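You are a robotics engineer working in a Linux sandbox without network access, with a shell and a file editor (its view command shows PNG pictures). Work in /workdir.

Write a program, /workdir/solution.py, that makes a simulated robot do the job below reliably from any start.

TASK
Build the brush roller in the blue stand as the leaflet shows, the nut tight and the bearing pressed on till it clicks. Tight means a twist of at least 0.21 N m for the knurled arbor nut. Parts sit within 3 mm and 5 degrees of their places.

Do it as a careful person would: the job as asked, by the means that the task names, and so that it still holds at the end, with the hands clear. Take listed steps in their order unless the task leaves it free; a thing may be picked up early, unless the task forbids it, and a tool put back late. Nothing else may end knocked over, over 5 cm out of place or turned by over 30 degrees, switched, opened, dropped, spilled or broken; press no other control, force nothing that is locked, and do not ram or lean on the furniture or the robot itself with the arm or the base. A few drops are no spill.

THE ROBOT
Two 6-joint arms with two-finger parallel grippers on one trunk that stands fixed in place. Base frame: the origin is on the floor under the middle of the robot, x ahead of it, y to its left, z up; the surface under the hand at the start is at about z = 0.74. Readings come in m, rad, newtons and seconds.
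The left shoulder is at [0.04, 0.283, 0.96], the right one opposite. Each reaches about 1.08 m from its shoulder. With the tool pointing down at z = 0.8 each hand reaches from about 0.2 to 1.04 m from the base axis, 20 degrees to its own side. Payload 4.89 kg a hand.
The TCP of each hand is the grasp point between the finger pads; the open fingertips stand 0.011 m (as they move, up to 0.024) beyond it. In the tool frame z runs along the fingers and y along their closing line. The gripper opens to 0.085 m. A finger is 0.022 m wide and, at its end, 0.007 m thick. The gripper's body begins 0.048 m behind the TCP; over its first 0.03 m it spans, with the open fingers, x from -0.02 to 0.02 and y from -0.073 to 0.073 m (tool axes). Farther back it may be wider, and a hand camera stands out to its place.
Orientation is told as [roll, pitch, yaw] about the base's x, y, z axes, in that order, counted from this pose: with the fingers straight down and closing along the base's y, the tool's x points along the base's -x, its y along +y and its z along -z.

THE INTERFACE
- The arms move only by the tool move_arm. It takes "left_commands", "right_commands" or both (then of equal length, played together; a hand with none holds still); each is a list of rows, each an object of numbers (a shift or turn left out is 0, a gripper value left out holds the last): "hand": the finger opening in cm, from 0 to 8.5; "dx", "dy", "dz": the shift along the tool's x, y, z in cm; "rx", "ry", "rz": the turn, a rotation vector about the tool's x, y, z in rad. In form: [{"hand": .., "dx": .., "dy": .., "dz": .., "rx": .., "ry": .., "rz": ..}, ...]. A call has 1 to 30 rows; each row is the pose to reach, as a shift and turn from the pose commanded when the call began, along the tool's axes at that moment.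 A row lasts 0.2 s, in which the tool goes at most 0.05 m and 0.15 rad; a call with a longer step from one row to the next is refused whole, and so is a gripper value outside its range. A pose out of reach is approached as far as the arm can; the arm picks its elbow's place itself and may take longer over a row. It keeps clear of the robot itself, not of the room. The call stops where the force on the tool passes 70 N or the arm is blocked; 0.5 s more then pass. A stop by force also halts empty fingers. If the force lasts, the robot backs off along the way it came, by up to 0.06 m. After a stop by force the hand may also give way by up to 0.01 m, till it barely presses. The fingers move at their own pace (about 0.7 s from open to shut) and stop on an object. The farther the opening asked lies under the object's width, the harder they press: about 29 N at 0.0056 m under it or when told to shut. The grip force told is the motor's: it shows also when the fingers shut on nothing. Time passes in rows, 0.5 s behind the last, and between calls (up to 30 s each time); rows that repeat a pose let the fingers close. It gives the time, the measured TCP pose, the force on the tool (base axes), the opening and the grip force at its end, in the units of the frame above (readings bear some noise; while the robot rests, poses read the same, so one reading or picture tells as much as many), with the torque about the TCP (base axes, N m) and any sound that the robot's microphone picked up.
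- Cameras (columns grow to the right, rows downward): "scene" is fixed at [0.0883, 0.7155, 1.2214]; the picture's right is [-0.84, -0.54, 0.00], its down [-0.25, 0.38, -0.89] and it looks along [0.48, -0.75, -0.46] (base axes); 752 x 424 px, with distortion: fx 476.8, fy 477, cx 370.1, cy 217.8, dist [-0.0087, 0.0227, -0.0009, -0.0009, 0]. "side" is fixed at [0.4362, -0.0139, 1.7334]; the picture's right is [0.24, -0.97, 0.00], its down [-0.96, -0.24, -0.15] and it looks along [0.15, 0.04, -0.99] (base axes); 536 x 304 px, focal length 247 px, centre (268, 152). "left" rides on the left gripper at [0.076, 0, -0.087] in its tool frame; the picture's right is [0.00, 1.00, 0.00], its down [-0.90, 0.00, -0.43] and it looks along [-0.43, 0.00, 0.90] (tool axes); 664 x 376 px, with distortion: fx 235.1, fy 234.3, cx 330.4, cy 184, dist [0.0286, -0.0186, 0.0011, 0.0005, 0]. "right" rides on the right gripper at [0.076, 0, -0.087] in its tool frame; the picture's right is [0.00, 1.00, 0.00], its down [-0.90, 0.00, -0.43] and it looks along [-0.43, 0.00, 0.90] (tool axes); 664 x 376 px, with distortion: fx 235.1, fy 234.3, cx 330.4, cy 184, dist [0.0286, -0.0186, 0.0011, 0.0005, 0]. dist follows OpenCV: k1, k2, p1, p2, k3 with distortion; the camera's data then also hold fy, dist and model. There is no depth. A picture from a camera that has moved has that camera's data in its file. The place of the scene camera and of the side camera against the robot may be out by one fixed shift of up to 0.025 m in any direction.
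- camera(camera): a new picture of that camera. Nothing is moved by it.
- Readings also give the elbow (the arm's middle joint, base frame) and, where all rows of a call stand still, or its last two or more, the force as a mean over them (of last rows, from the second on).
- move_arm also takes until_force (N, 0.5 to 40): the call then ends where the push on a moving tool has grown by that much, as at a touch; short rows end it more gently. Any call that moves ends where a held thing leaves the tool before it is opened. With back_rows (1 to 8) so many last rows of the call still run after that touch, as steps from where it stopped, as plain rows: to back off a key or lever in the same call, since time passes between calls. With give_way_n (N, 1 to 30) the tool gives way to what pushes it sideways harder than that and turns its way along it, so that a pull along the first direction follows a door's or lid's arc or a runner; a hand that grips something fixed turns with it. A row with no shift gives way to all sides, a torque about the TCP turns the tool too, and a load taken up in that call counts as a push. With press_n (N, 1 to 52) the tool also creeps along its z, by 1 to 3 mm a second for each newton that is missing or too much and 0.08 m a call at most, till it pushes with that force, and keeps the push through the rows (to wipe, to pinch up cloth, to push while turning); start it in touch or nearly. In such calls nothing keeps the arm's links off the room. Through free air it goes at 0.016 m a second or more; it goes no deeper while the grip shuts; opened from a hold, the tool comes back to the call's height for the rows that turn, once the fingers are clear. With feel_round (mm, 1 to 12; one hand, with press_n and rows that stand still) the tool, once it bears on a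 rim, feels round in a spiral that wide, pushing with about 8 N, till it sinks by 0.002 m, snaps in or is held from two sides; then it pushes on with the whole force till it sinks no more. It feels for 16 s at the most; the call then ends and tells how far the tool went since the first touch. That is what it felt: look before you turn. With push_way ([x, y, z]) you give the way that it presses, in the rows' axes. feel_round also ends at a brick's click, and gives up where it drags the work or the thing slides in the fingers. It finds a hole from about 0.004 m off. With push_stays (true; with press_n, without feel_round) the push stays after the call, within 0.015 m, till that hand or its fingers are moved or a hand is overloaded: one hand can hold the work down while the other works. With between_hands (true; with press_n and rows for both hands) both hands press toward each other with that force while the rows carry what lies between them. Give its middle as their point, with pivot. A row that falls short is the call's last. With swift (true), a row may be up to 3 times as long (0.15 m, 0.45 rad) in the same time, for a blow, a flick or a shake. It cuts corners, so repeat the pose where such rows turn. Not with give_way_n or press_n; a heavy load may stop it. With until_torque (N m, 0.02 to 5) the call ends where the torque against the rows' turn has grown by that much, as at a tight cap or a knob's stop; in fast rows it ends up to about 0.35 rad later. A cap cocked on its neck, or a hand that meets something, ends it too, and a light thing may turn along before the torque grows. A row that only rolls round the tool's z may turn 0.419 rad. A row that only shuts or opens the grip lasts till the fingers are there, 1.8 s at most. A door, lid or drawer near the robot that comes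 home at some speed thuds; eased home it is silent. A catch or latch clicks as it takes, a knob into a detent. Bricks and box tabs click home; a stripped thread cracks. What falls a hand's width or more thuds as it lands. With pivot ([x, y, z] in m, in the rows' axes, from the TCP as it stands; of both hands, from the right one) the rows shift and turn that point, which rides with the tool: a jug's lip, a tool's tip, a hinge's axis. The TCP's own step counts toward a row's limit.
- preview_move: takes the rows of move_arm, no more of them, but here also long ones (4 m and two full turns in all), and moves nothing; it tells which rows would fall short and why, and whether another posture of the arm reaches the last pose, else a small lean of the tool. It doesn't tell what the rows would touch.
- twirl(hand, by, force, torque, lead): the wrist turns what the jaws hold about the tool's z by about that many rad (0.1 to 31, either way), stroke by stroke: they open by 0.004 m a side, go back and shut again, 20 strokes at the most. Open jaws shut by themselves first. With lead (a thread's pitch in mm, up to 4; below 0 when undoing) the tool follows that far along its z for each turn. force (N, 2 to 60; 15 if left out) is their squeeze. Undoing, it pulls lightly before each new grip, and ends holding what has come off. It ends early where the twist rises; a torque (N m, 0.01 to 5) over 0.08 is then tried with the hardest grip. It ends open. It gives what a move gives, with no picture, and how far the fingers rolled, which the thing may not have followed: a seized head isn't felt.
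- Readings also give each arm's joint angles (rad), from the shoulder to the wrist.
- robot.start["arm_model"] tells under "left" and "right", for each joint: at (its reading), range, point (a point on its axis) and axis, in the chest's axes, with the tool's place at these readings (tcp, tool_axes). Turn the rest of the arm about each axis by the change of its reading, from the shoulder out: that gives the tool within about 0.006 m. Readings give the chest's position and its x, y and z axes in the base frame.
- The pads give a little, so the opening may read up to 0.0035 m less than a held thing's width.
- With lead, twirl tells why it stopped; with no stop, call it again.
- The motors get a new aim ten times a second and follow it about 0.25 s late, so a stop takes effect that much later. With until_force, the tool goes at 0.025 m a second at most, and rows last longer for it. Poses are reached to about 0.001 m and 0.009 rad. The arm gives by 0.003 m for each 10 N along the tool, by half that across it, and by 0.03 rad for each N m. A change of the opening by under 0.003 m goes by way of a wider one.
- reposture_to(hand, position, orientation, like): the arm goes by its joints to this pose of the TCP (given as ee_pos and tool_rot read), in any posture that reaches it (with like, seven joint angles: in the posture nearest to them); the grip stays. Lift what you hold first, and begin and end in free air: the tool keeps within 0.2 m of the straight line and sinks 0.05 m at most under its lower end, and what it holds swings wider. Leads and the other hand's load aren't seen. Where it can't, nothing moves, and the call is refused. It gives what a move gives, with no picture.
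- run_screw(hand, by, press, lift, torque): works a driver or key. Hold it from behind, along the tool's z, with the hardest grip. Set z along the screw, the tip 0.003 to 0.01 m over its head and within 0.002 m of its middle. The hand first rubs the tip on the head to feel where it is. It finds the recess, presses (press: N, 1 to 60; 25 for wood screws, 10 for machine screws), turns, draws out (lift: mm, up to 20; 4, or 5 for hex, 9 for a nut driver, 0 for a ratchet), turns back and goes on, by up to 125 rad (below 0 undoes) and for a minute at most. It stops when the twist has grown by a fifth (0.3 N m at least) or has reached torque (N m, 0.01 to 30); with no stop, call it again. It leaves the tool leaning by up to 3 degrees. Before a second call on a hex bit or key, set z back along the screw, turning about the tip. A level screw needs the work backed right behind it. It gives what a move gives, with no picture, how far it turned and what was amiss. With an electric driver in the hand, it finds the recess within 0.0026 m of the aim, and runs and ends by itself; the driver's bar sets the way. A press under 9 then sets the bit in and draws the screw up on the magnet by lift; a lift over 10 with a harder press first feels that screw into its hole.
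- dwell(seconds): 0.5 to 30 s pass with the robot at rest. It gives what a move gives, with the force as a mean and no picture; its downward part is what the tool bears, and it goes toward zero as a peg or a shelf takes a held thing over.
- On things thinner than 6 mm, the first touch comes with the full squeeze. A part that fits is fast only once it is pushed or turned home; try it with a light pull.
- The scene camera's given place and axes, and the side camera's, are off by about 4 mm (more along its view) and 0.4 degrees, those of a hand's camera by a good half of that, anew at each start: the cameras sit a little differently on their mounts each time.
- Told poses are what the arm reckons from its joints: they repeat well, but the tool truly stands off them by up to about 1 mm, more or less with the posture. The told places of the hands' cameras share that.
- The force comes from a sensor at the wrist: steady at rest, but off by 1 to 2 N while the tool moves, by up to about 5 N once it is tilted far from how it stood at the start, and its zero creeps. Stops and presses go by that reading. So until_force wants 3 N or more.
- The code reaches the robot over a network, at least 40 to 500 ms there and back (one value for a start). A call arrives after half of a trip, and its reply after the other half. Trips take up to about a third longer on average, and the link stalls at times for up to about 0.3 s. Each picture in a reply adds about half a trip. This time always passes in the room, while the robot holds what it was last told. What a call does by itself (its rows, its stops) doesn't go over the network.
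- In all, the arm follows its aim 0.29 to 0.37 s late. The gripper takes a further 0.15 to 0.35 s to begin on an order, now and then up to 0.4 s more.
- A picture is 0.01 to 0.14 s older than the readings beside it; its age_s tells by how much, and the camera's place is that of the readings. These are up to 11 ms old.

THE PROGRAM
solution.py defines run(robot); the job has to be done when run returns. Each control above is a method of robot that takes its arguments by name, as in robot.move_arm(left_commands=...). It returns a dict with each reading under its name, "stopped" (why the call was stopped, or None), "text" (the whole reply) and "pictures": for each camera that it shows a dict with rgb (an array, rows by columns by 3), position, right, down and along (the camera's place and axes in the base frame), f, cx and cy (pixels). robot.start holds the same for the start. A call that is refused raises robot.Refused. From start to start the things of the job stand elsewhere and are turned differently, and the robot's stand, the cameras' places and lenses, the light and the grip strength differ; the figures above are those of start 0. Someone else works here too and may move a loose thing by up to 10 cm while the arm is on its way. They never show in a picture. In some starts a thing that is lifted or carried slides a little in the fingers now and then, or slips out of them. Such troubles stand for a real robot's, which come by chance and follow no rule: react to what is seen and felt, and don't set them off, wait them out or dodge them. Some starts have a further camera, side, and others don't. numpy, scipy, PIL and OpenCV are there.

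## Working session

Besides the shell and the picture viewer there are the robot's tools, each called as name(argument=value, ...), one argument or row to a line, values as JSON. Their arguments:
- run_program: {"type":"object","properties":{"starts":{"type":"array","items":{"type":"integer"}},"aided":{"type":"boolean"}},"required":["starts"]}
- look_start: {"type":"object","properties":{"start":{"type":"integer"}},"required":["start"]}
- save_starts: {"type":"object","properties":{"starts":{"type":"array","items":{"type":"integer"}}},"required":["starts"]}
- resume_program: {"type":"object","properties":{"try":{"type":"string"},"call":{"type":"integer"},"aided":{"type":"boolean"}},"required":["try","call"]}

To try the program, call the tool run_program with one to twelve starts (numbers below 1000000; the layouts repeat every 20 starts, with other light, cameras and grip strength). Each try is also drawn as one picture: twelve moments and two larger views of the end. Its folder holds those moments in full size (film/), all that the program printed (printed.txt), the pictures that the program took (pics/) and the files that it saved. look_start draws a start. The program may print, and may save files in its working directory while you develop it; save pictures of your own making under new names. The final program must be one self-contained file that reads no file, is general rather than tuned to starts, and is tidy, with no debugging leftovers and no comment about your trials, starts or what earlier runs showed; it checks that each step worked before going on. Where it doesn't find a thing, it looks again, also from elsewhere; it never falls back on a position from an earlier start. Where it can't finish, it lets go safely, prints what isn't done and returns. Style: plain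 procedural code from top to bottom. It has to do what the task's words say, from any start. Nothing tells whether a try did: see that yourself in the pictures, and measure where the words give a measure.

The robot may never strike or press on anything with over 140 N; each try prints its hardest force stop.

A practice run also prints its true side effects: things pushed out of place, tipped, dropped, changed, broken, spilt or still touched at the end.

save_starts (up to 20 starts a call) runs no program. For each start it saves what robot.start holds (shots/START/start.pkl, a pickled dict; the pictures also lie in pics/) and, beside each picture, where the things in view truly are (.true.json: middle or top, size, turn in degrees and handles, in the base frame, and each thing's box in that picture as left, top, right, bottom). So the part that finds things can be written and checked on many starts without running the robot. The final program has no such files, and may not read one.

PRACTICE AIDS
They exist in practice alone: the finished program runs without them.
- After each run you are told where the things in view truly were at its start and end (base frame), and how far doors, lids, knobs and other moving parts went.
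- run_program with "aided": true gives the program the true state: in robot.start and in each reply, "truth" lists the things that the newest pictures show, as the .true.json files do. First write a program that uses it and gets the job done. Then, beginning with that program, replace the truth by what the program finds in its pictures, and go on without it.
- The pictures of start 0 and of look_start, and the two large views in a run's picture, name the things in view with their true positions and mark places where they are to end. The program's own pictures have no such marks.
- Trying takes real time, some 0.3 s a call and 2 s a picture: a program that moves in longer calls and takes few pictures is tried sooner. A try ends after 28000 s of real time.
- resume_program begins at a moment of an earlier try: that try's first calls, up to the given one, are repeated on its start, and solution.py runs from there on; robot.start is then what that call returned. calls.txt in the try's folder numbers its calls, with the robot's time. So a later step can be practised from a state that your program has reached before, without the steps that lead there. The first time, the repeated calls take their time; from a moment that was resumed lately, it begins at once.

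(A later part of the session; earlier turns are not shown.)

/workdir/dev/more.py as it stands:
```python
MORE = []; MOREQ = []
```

View /tmp/m.png

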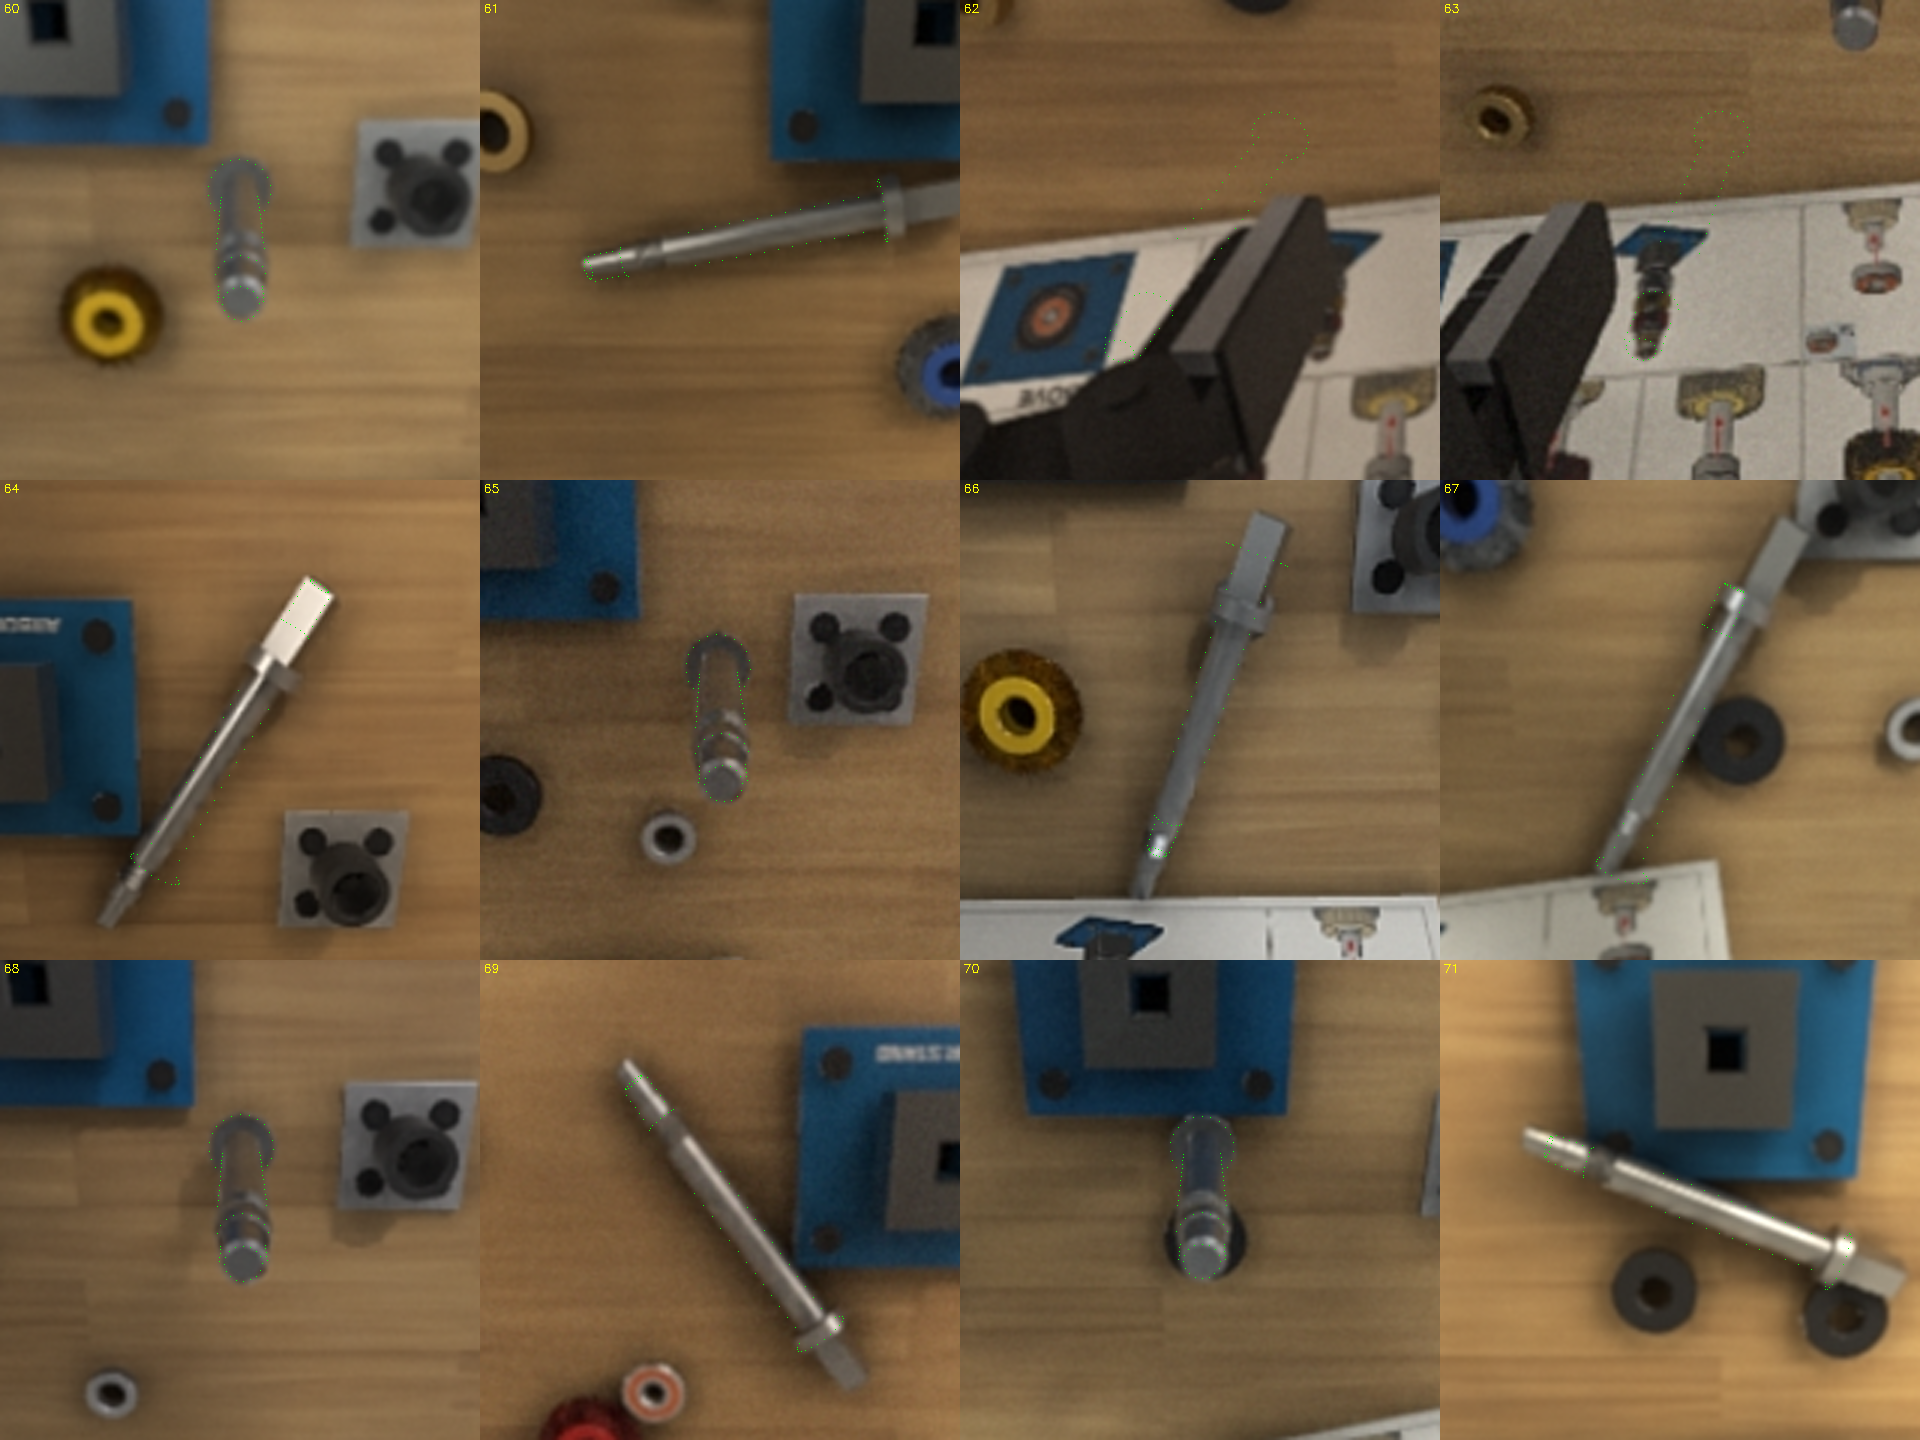

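```bash
cd /workdir && ls && ls dev runs | head -120 && wc -l dev/main.py && cat dev/mk.sh
```

```text
__pycache__
dev
pics
runs
shots
solution.py
start0
dev:
base.py
data.py
debug.py
exp_drop.py
exp_nut.py
geo.py
main.py
mk.sh
mont.py
more.py
mounts.pkl
runlog.py
show.py
t_arb.py
t_arbor.py
t_cal.py
t_close.py
t_crops.py
t_dims.py
t_find.py
t_find2.py
t_hand.py
t_reach.py
t_seat.py
t_stats.py
v0.py
v1.py
v2.py

runs:
002_start1
003_start6
004_start6
005_start6
006_start6
007_start6
008_start6
009_start6
010_start6
012_start13
012_start22
012_start32
012_start39
012_start7
012_start9
013_start6
013_start7
014_start6
015_start40
015_start41
015_start42
015_start43
015_start44
015_start45
015_start48
015_start50
016_start60
016_start61
016_start62
016_start63
016_start64
016_start65
016_start66
016_start67
016_start68
016_start69
016_start70
016_start71
908 dev/main.py
#!/bin/bash
cd /workdir
if [ "$1" = clean ]; then cp dev/main.py solution.py; else (cat dev/main.py; echo "MORE=open"; ) >/dev/null; (cat dev/main.py; echo; cat dev/more.py; cat dev/debug.py) > solution.py; fi
python3 -m py_compile solution.py && rm -rf __pycache__ && wc -l solution.py
```

```bash
cd /workdir && sed -n 1,480p dev/main.py
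```

```text
"""Builds the brush roller: arbor into the stand, rings on in the leaflet's order, nut tight, bearing clicked on.

Things are found with the hand cameras: by their colour against the wooden table first, then by fitting their edges.
Lengths are in m. A ring's place is the middle of its top face, the arbor's the middle of its foot.
"""
import re

import cv2
import numpy as np
from scipy.optimize import least_squares
from scipy.spatial.transform import Rotation

ORDER = ('flange', 'steel brush', 'spacer', 'brass brush', 'spacer', 'nylon brush', 'flange', 'nut', 'bearing')

# Sizes, the radii of the circles seen on top, and the colours of face and rim against the wood (see TINT).
BRUSH = dict(radius=0.0275, height=0.021, circles=(0.016, 0.0085), wall=False)
PARTS = {
    'flange': dict(radius=0.021, height=0.0107, circles=(0.0207, 0.0088), wall=True,
                   face=(-0.8, -0.19, -0.43), rim=(-0.8, -0.14, -0.33)),
    'spacer': dict(radius=0.014, height=0.0107, circles=(0.0137, 0.0085), wall=True,
                   face=(0.22, -0.18, -0.4), rim=(-0.18, -0.01, -0.03)),
    'steel brush': dict(BRUSH, face=(-0.2, -0.55, -1.15), rim=(-0.15, -0.26, -0.6)),
    'brass brush': dict(BRUSH, face=(0.02, 0.01, 1.0), rim=(-0.76, 0.11, 1.33)),
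    'nylon brush': dict(BRUSH, face=(-0.4, 0.95, 0.2), rim=(-0.85, 0.8, 0.16)),
    'nut': dict(radius=0.0165, height=0.014, circles=(0.0163, 0.0087), wall=True,
                face=(-0.1, -0.03, 0.06), rim=(-0.35, 0.03, 0.13)),
    'bearing': dict(radius=0.016, height=0.010, circles=(0.0158, 0.0135, 0.009, 0.0062), wall=False,
                    face=(0.05, 0.21, 0.03), rim=(-0.2, -0.01, -0.07)),
}
# The stand's plate, block and socket: half length, half width, height.
PLATE, BLOCK, SOCKET = (0.0498, 0.060, 0.0125), (0.0262, 0.0262, 0.050), (0.0079, 0.0079, 0.050)
# Heights on the arbor over its foot.
SQUARE, COLLAR, GRIP, THREAD, SHOULDER, ARBOR = 0.032, 0.040, 0.147, 0.158, 0.164, 0.182
LEAD = 0.002
HOLDER = 0.008
TIGHT = 0.21

TABLE = 0.74
FOOT = TABLE + BLOCK[2] - SQUARE
TRAVEL = FOOT + ARBOR + 0.045
PALM = 0.046
UP = np.array([0.0, 0.0, 1.0])
LEVEL = np.eye(3)
DOWN = np.diag([-1.0, 1.0, -1.0])
CELL = 0.002
MAP = np.stack(np.meshgrid(np.arange(0.15, 1.15, CELL), np.arange(-0.75, 0.75, CELL), [0.0], indexing='ij'), -1)[:, :, 0]
# Log RGB to brightness, redness and yellowness.
TINT = np.array([[1 / 3, 1 / 3, 1 / 3], [1, -1, 0], [0.5, 0.5, -1]], np.float32)
# Where the hands look from, round by round: x, y, z and forward tilt.
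LOOKOUTS = (
    ((0.50, -0.22, 1.06, 0.0), (0.74, -0.20, 1.06, 0.2), (0.50, 0.28, 1.06, 0.0), (0.74, 0.28, 1.06, 0.2)),
    ((0.62, -0.38, 1.0, 0.0), (0.76, -0.05, 1.0, 0.2), (0.52, -0.03, 1.0, 0.0),
     (0.52, 0.15, 1.0, 0.0), (0.78, 0.15, 1.0, 0.2), (0.66, 0.44, 1.0, 0.0)),
    ((0.36, -0.25, 1.02, 0.0), (0.80, -0.35, 1.02, 0.3), (0.64, -0.12, 1.02, 0.0),
     (0.64, 0.10, 1.02, 0.0), (0.80, 0.40, 1.02, 0.3), (0.36, 0.25, 1.02, 0.0)),
)


# ---------------------------------------------------------------- pictures

def turned(roll=0.0, pitch=0.0, yaw=0.0):
    return Rotation.from_euler('xyz', [roll, pitch, yaw]).as_matrix()


def at_height(place, z):
    return np.array([place[0], place[1], z])


def apart(a, b):
    return np.hypot(a[0] - b[0], a[1] - b[1])


def against_wood(rgb):
    """Each pixel's tint less that of the bare table round it, which takes out the light and the colour cast."""
    tint = np.log(rgb + 4) @ TINT.T
    woody = (np.abs(tint[..., 1] - 0.23) < 0.15) & (np.abs(tint[..., 2] - 0.5) < 0.25)
    woody[int(0.55 * len(rgb)):] = False
    usual = np.median(tint[woody] if woody.any() else tint[0], 0)
    weight = (np.abs(tint - usual) < [0.7, 0.07, 0.13]).all(-1).astype(np.float32)[..., None] + 1e-4
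    nearby = cv2.GaussianBlur(weight * np.where(weight > 1, tint, usual), (0, 0), 22)
    return tint - nearby / cv2.GaussianBlur(weight, (0, 0), 22)[..., None]


def remount(view, mount):
    """The view with its camera shifted and turned on its mount."""
    axes = Rotation.from_rotvec(mount[3:]).as_matrix() @ view['told axes']
    return dict(view, axes=axes, eye=view['told eye'] + mount[:3] @ view['told axes'])


def make_view(picture, mount):
    rgb = cv2.GaussianBlur(picture['rgb'].astype(np.float32), (0, 0), 0.6)
    view = {'tint': against_wood(rgb),
            'across': cv2.Scharr(rgb, cv2.CV_32F, 1, 0) / 32,
            'downward': cv2.Scharr(rgb, cv2.CV_32F, 0, 1) / 32,
            'told eye': np.array(picture['position'], float),
            'told axes': np.array([picture['right'], picture['down'], picture['along']], float),
            'focal': np.array([picture['f'], picture.get('fy', picture['f'])]),
            'centre': np.array([picture['cx'], picture['cy']]) - 1.0,
            'dist': picture.get('dist', np.zeros(5))}
    return remount(view, mount)


def project(view, points):
    local = (points - view['eye']) @ view['axes'].T
    depth = np.maximum(local[..., 2], 1e-3)
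    x, y = local[..., 0] / depth, local[..., 1] / depth
    k1, k2, p1, p2, k3 = view['dist']
    r2 = np.minimum(x * x + y * y, 3.0)
    gain = 1 + r2 * (k1 + r2 * (k2 + r2 * k3))
    bent = np.stack([x * gain + 2 * p1 * x * y + p2 * (r2 + 2 * x * x),
                     y * gain + 2 * p2 * x * y + p1 * (r2 + 2 * y * y)], -1)
    return bent * view['focal'] + view['centre']


def sample(image, pixels):
    flat = np.clip(pixels, -9, 9999).reshape(-1, 2).astype(np.float32)
    padded = np.pad(flat, ((0, -len(flat) % 1024), (0, 0))).reshape(-1, 1024, 2)
    values = cv2.remap(image, padded, None, cv2.INTER_LINEAR)
    return values.reshape(-1, 3)[:len(flat)].reshape(*pixels.shape[:-1], 3)


def in_sight(view, points):
    """Whether points show in the part of the picture that the fingers leave free, and not too slantwise."""
    height, width = view['tint'].shape[:2]
    share = project(view, points) / [width, height]
    steep = np.linalg.norm((points - view['eye'])[..., :2], axis=-1) < 1.3 * (view['eye'][2] - points[..., 2])
    return steep & (np.abs(share - [0.5, 0.28]) < [0.495, 0.275]).all(-1)


# ---------------------------------------------------------------- fitting edges

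def arc(radius, z, middle=0.0, span=2 * np.pi, pieces=12):
    angle = middle + span * ((np.arange(pieces)[:, None] + np.linspace(0, 1, 5)) / pieces - 0.5)
    return np.stack([radius * np.cos(angle), radius * np.sin(angle), np.full_like(angle, z)], -1)


def straight(a, b, pieces):
    share = (np.arange(pieces)[:, None] + np.linspace(0, 1, 5)) / pieces
    return np.array(a) + share[..., None] * (np.array(b) - np.array(a))


def stand_outline(eye):
    lines = []
    for (x, y, top), pieces in ((PLATE, 8), (BLOCK, 5), (SOCKET, 2)):
        corners = np.array([[x, y], [-x, y], [-x, -y], [x, -y]])
        for a, b in zip(corners, np.roll(corners, 1, 0)):
            z = 0.0 if top == PLATE[2] and (eye[:2] - (a + b) / 2) @ (a + b) > 0 else top
            side = straight([*(a + 0.05 * (b - a)), z], [*(b + 0.05 * (a - b)), z], pieces)
            sight = side[:, 2, None] + np.linspace(0, 1, 80)[:, None] * (eye - side[:, 2, None])
            hidden = (np.abs(sight) < np.add(BLOCK, 0.004)).all(-1).any(-1)
            lines.append(side[~hidden | (top == BLOCK[2])])
    return lines


def outline(kind, eye):
    """Short pieces of a thing's edges as they show from the eye, all in the thing's own axes."""
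    facing = np.arctan2(eye[1], eye[0])
    if kind == 'stand':
        lines = stand_outline(eye)
    elif kind == 'tip':
        lines = [arc(0.0047, ARBOR, facing, pieces=8), arc(0.006, ARBOR - 0.0013, facing, 4.4, 6)]
    elif kind == 'arbor':
        lines = [arc(0.0138, COLLAR, facing, 4.4, 8), arc(0.0073, SHOULDER - 0.001, facing, 2.6, 4),
                 arc(0.0047, ARBOR, facing, pieces=8)]
        for side in turned(yaw=facing)[:, 1] * [[1], [-1]]:
            lines.append(straight(0.0078 * side + 0.05 * UP, 0.0078 * side + 0.13 * UP, 6))
            lines.append(straight(0.006 * side + 0.168 * UP, 0.006 * side + 0.18 * UP, 2))
    else:
        part = PARTS[kind]
        lines = [arc(radius, 0.0, facing) for radius in part['circles']]
        if part['wall'] and np.hypot(eye[0], eye[1]) > 2 * part['radius']:
            lines.append(arc(part['circles'][0], 0.0004 - part['height'], facing, 2.0, 4))
    return np.concatenate(lines)


def edge_pixels(view, lines):
    pixels = project(view, lines)
    step = np.diff(pixels, axis=-2)
    normal = step[..., ::-1] * [1, -1] / (np.linalg.norm(step, axis=-1, keepdims=True) + 1e-9)
    return (pixels[..., 1:, :] + pixels[..., :-1, :]) / 2, normal


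def contrast(view, middle, normal):
    change = sample(view['across'], middle) * normal[..., :1] + sample(view['downward'], middle) * normal[..., 1:]
    return np.linalg.norm(change.mean(-2), axis=-1)


def fit(view, kind, place, frame, shift, turn=(0, 0, 0), step=0.001, rounds=3):
    """Searches shifts and turns along the frame's axes, ever finer, for the pose with the sharpest edges."""
    lines = outline(kind, frame.T @ (view['eye'] - place))
    reach, best = np.array([*shift, *turn], float), np.zeros(6)
    steps = step * np.repeat([1.0, 8 if kind == 'arbor' else 25 if kind == 'stand' else 60], 3)
    for _ in range(rounds):
        spans = [np.arange(-round(far / each), round(far / each) + 1) * each for far, each in zip(reach, steps)]
        trials = best + np.stack(np.meshgrid(*spans, indexing='ij'), -1).reshape(-1, 6)
        places, frames = place + trials[:, :3] @ frame.T, frame @ Rotation.from_rotvec(trials[:, 3:]).as_matrix()
        sharpness = np.zeros(len(trials))
        for some in np.array_split(np.arange(len(trials)), len(trials) // 1000 + 1):
            points = lines.reshape(-1, 3) @ frames[some].transpose(0, 2, 1) + places[some, None]
            sharpness[some] = np.sqrt(contrast(view, *edge_pixels(view, points.reshape(-1, *lines.shape)))).mean(-1)
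        k = sharpness.argmax()
        best, reach, steps = trials[k], steps * (reach > 0), steps / 3
    return places[k], frames[k], sharpness[k]


def fit_mount(views, place, frame):
    """How the camera truly sits on its mount, and where the stand is, from views of the stand from two sides."""
    poses = [fit(view, 'stand', place, frame, (0.009, 0.009, 0), (0, 0, 0.025), rounds=2)[:2] for view in views]
    guess = np.array([0, 0, 0, 0, 0, 0, place[0], place[1], np.arctan2(frame[1, 0], frame[0, 0])])

    def misses(guess, edges):
        all_misses = [0.6 * guess[:6] / np.repeat([0.002, 0.004], 3)]
        for view, points, found, normals in edges:
            points = at_height(guess[6:], TABLE) + points @ turned(yaw=guess[8]).T
            miss = ((project(remount(view, guess[:6]), points) - found) * normals).sum(1)
            all_misses.append(miss / (1 + (miss / 0.5) ** 2) ** 0.25)
        return np.concatenate(all_misses)

    for reach in (3.0, 2.0, 2.0, 1.5):
        edges, shifts = [], np.linspace(-reach, reach, 41)
        for view, (place, frame) in zip(views, poses):
            view = remount(view, guess[:6])
            lines = outline('stand', frame.T @ (view['eye'] - place))
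            middle, normal = edge_pixels(view, place + lines @ frame.T)
            strength = contrast(view, middle + shifts[:, None, None, None] * normal, normal)
            best = strength.argmax(0)
            good = (best > 0) & (best < len(shifts) - 1) & (strength.max(0) > 1.5)
            found = middle.mean(1) + shifts[best, None] * normal.mean(1)
            edges.append((view, lines[good, 2], found[good], normal.mean(1)[good]))
        result = least_squares(misses, guess, x_scale=0.001, args=(edges,))
        guess = result.x
        poses = [(at_height(guess[6:], TABLE), turned(yaw=guess[8]))] * len(views)
    return guess[:6], poses[0], np.median(np.abs(result.fun))


# ---------------------------------------------------------------- finding things

def overhead(view, height):
    """The picture laid on the map at this height over the table, and which of the map it covers."""
    points = MAP + (TABLE + height) * UP
    return sample(view['tint'], project(view, points)), in_sight(view, points)


def share_of_views(views, height, test):
    maps = [overhead(view, height) for view in views]
    return sum(1.0 * (test(tint) & seen) for tint, seen in maps) / np.maximum(sum(1 * seen for _, seen in maps), 1)


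def is_wood(tint):
    return (np.abs(tint - [-0.1, 0, 0]) < [0.5, 0.1, 0.2]).all(-1)


def is_blue(tint):
    return (tint[..., 1] < -0.55) & (tint[..., 2] < -0.8)


def is_grey(tint):
    return (np.abs(tint[..., 1:] - [-0.2, -0.42]) < [0.16, 0.28]).all(-1)


def ring_mean(image, inner, outer):
    reach = np.arange(-int(outer / CELL), int(outer / CELL) + 1) * CELL
    radius = np.hypot(reach, reach[:, None])
    kernel = ((radius >= inner) & (radius <= outer)).astype(np.float32)
    return cv2.filter2D(image.astype(np.float32), -1, kernel / kernel.sum())


def peaks(score, least, count):
    """The best cells of a map, well apart."""
    score, cells = score.copy(), []
    while len(cells) < count and score.max() > least:
        cells.append(np.unravel_index(score.argmax(), score.shape))
        score[np.linalg.norm(MAP - MAP[cells[-1]], axis=-1) < 0.025] = least
    return cells


def colour_miss(tint, kind, zone):
    expected = np.array(PARTS[kind][zone])
    slack = np.array([0.28, 0.05, 0.1]) + [0.1, 0.2, 0.2] * np.abs(expected)
    return (((tint - expected) / slack) ** 2).sum(-1) * (0.4 if kind == 'bearing' else 1)


def tints_round(view, place, radius, middle=0.0, span=2 * np.pi):
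    """The tints along an arc; near the camera over a wider band, so that they blur as they do from afar."""
    band = 0.0042 * np.sqrt(max(0, 1 - (np.linalg.norm(view['eye'] - place) / 0.25) ** 2))
    points = [arc(radius + off, 0.0, middle, span).reshape(-1, 3) for off in np.linspace(-band, band, 7)]
    return sample(view['tint'], project(view, place + np.array(points))).mean(0)


def unlikeness(view, kind, place, sharpness):
    """How little the picture at this place looks like such a part: under 5 it passes for one."""
    bore, face, rim = (tints_round(view, place, radius) for radius in (0.003, 0.0115, 0.0185))
    colours = colour_miss(face, kind, 'face').mean() + 0.5 * colour_miss(rim.mean(0), kind, 'rim')
    too_light = max(0, bore[:, 0].mean() + (1.0 if kind == 'nut' else 0.3))
    return colours + 15 * too_light + 5 * max(0, 4 - sharpness)


def find_parts(view):
    found = []
    for kind, part in PARTS.items():
        tint, seen = overhead(view, part['height'])
        crowded = 15 * np.maximum(0, 0.45 - ring_mean(is_wood(tint), 0.034, 0.042))
        miss = ring_mean(np.minimum(colour_miss(tint, kind, 'face'), 20), 0.010, 0.013) + crowded
        miss += 6 * np.maximum(ring_mean(tint[..., 0], 0, 0.005) + 1.3, 0) + 99 * (ring_mean(seen, 0, 0.02) < 0.99)
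        for cell in peaks(-miss, -8, 6):
            place = at_height(MAP[cell], TABLE + part['height'])
            place, _, sharpness = fit(view, kind, place, LEVEL, (0.004, 0.004, 0), rounds=2)
            found.append(dict(kind=kind, place=place, miss=unlikeness(view, kind, place, sharpness) + crowded[cell]))
    kept = []
    for part in sorted(found, key=lambda part: part['miss']):
        if part['miss'] < 5 and all(apart(part['place'], other['place']) > 0.025 for other in kept):
            kept.append(part)
    return kept


def steepest(views, place):
    """The view that shows this place best, or None."""
    showing = [view for view in views if in_sight(view, place + arc(0.025, 0.0)).all()]
    return min(showing, key=lambda view: apart(view['eye'], place), default=None)


def find_stand(views):
    blue, wood = share_of_views(views, PLATE[2], is_blue), share_of_views(views, PLATE[2], is_wood)
    score = np.minimum(ring_mean(blue, 0.036, 0.05), 0.7) + ring_mean(wood, 0.085, 0.1) - ring_mean(wood, 0, 0.055)
    for cell in peaks(score, 1.0, 2):
        place = at_height(MAP[cell], TABLE)
        view = steepest(views, place)
        if view:
            place, frame, _ = fit(view, 'stand', place, LEVEL, (0.016, 0.016, 0), (0, 0, np.pi / 2), 0.002, 1)
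            place, frame, sharpness = fit(view, 'stand', place, frame, (0.003, 0.003, 0), (0, 0, 0.05), rounds=2)
            if sharpness > 2.7:
                return place, frame
    return None


def find_holders(views):
    """Places that look like the arbor's grey holder, the likeliest first."""
    grey, wood = share_of_views(views, HOLDER, is_grey), share_of_views(views, HOLDER, is_wood)
    score = ring_mean(grey, 0, 0.026) + ring_mean(wood, 0.04, 0.05) - ring_mean(wood, 0.021, 0.025)
    return [at_height(MAP[cell], TABLE + HOLDER) for cell in peaks(score, 1.1, 3)]


# ---------------------------------------------------------------- moving

def reading(arm, name):
    return np.array(arm['reply'][arm['name'] + '_' + name])


def measured_pose(arm):
    return reading(arm, 'ee_pos'), turned(*reading(arm, 'tool_rot')) @ DOWN


def yaw_of(frame):
    return np.arctan2(-frame[0, 1], frame[1, 1])


def wrist(arm):
    """How far the hand is yawed from the middle of its wrist's range."""
    return arm['side'] * reading(arm, 'joint angles')[-1]


def finger_reach(opening):
    """How far the fingertips stand beyond the TCP: the fingers swing on links."""
    return np.sqrt(0.0573 ** 2 - (opening / 2 - 0.0055) ** 2) - 0.0327


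def send(arm, steps, place, frame, opening=None, **guard):
    """Plays rows and keeps track of the commanded pose. Returns whether the call was stopped."""
    rows = [dict(zip(('dx', 'dy', 'dz', 'rx', 'ry', 'rz'), map(float, step * np.repeat([100, 1], 3)))) for step in steps]
    if opening is not None:
        rows = [dict(row, hand=100 * float(opening)) for row in rows]
    arm['reply'] = arm['robot'].move_arm(**{arm['name'] + '_commands': rows}, **guard)
    stopped = bool(arm['reply']['stopped'])
    arm['clicked'] |= bool(re.search(r'heard.*(snap|click)', arm['reply']['text']))
    true_place, true_frame = measured_pose(arm)
    trust = 1.0 if stopped or 'press_n' in guard or np.linalg.norm(true_place - place) > 0.004 else 0.3
    arm['place'] = place + trust * (true_place - place)
    arm['frame'] = frame @ Rotation.from_rotvec(trust * Rotation.from_matrix(frame.T @ true_frame).as_rotvec()).as_matrix()
    return stopped


def move(arm, place, frame=None, opening=None, step=0.045, hold=1, **guard):
    frame = arm['frame'] if frame is None else frame
    shift, turn = arm['frame'].T @ (place - arm['place']), Rotation.from_matrix(arm['frame'].T @ frame).as_rotvec()
    count = int(max(np.linalg.norm(shift) / step, np.linalg.norm(turn) / 0.14)) + 1
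    if count + hold > 30:
        halfway = (arm['place'] + place) / 2, arm['frame'] @ Rotation.from_rotvec(turn / 2).as_matrix()
        return move(arm, *halfway, opening, step, 0, **guard) or move(arm, place, frame, opening, step, hold, **guard)
    shares = np.minimum(np.arange(1, count + hold + 1) / count, 1)
    return send(arm, shares[:, None] * np.concatenate([shift, turn]), place, frame, opening, **guard)


def roll(arm, angle, sink=0.0, step=0.4, hold=0, **guard):
    """Turns the hand about its own axis, clockwise from above, and sinks along it."""
    count = int(abs(angle) / step) + 1
    shares = np.minimum(np.arange(1, count + hold + 1) / count, 1)
    place, frame = arm['place'] + sink * arm['frame'][:, 2], arm['frame'] @ turned(yaw=angle)
    return send(arm, shares[:, None] * np.array([0, 0, sink, 0, 0, angle]), place, frame, **guard)


def turn_to(arm, yaw):
    goal = (yaw - yaw_of(arm['frame']) + wrist(arm) + np.pi) % (2 * np.pi) - np.pi
    for _ in range(5):
        if abs(wrist(arm) - goal) < 0.15:
            return
        roll(arm, np.clip(wrist(arm) - goal, -3, 3))
    raise RuntimeError('the wrist is blocked')


def set_fingers(arm, opening):
    send(arm, np.zeros((2, 6)), arm['place'], arm['frame'], opening)


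def holds(arm, width):
    return abs(reading(arm, 'gripper_width') - width) < 0.003


def look(arm):
    return make_view(arm['robot'].camera(camera=arm['name'])['pictures'][arm['name']], arm['mount'])


def within_reach(arm, place):
    """The place, drawn in toward the arm's base if the upright hand can't get that far."""
    reach = np.hypot(np.sqrt(0.817 ** 2 - (place[2] - 0.718) ** 2) + 0.1, 0.133) - 0.018
    base = np.array([0.06, 0.42 * arm['side'], place[2]])
    return base + (place - base) * min(1, reach / apart(place, base))


def rise(arm):
    if arm['place'][2] < TRAVEL - 0.005:
        move(arm, within_reach(arm, at_height(arm['place'], TRAVEL)), step=0.035, hold=0)


def travel(arm, place, z=TRAVEL, opening=None, pitch=0.0):
    """Goes over everything on the table to above this place, the hand unturned."""
    rise(arm)
    turn_to(arm, 0.0)
    arm['parked'] = False
    move(arm, within_reach(arm, at_height(place, z)), turned(pitch=pitch) @ DOWN, opening)


def park(arm):
    if not arm['parked']:
        travel(arm, (0.45, 0.45 * arm['side']), 1.06)
        arm['parked'] = True


def arm_for(job, place):
    """The arm to work at this place; the other gets out of its way."""
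    arm, other = sorted(job['arms'], key=lambda arm: 0.02 * arm['parked'] - arm['side'] * place[1])
    park(other)
    return arm


def obstacles(job):
    """Upright cylinders that the hand must keep clear of: x, y, radius and top."""
    stand, frame = job['stand']
    things = [(*part['place'][:2], PARTS[part['kind']]['radius'], part['place'][2]) for part in job['parts']]
    things += [(*job['holder'][:2], 0.034, TABLE + 0.012), (*job['holder'][:2], 0.017, TABLE + HOLDER + SQUARE)]
    if job['stack'] is None:
        things.append((*job['holder'][:2], 0.014, TABLE + HOLDER + ARBOR))
    else:
        things += [(*stand[:2], 0.009, FOOT + ARBOR), (*stand[:2], BRUSH['radius'], job['stack'])]
    unknown = ~job['bare']
    for x, y, radius, _ in things + [(*stand[:2], 0.08, 0)]:
        unknown &= np.hypot(MAP[..., 0] - x, MAP[..., 1] - y) > radius + 0.01
    for x, y, top in (PLATE, BLOCK):
        for edge in np.linspace(-1, 1, 13):
            for corner in ((edge * x, y), (edge * x, -y), (x, edge * y), (-x, edge * y)):
                things.append((*(stand + frame @ [*corner, 0])[:2], 0.0, TABLE + top + 0.004))
    tall = cv2.morphologyEx(unknown.astype(np.uint8), cv2.MORPH_OPEN, np.ones((31, 31), np.uint8))[::4, ::4] > 0
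    return np.array(things + [(x, y, 0.0, TRAVEL) for x, y, _ in MAP[::4, ::4][tall]])


def clearance(things, place, yaw, opening):
    """The least sideways gap between the obstacles and the upright hand: fingers, links, body and camera."""
    local = (things[:, :2] - place[:2]) @ (turned(yaw=yaw) @ DOWN)[:2, :2]
    gap = 1.0
    for x_from, x_to, half_width, lowest in ((-0.011, 0.011, opening / 2 + 0.01, -0.024), (-0.014, 0.014, opening / 2 + 0.022, 0.015),
                                             (-0.02, 0.02, 0.073, 0.04), (-0.04, 0.1, 0.045, 0.062)):
```

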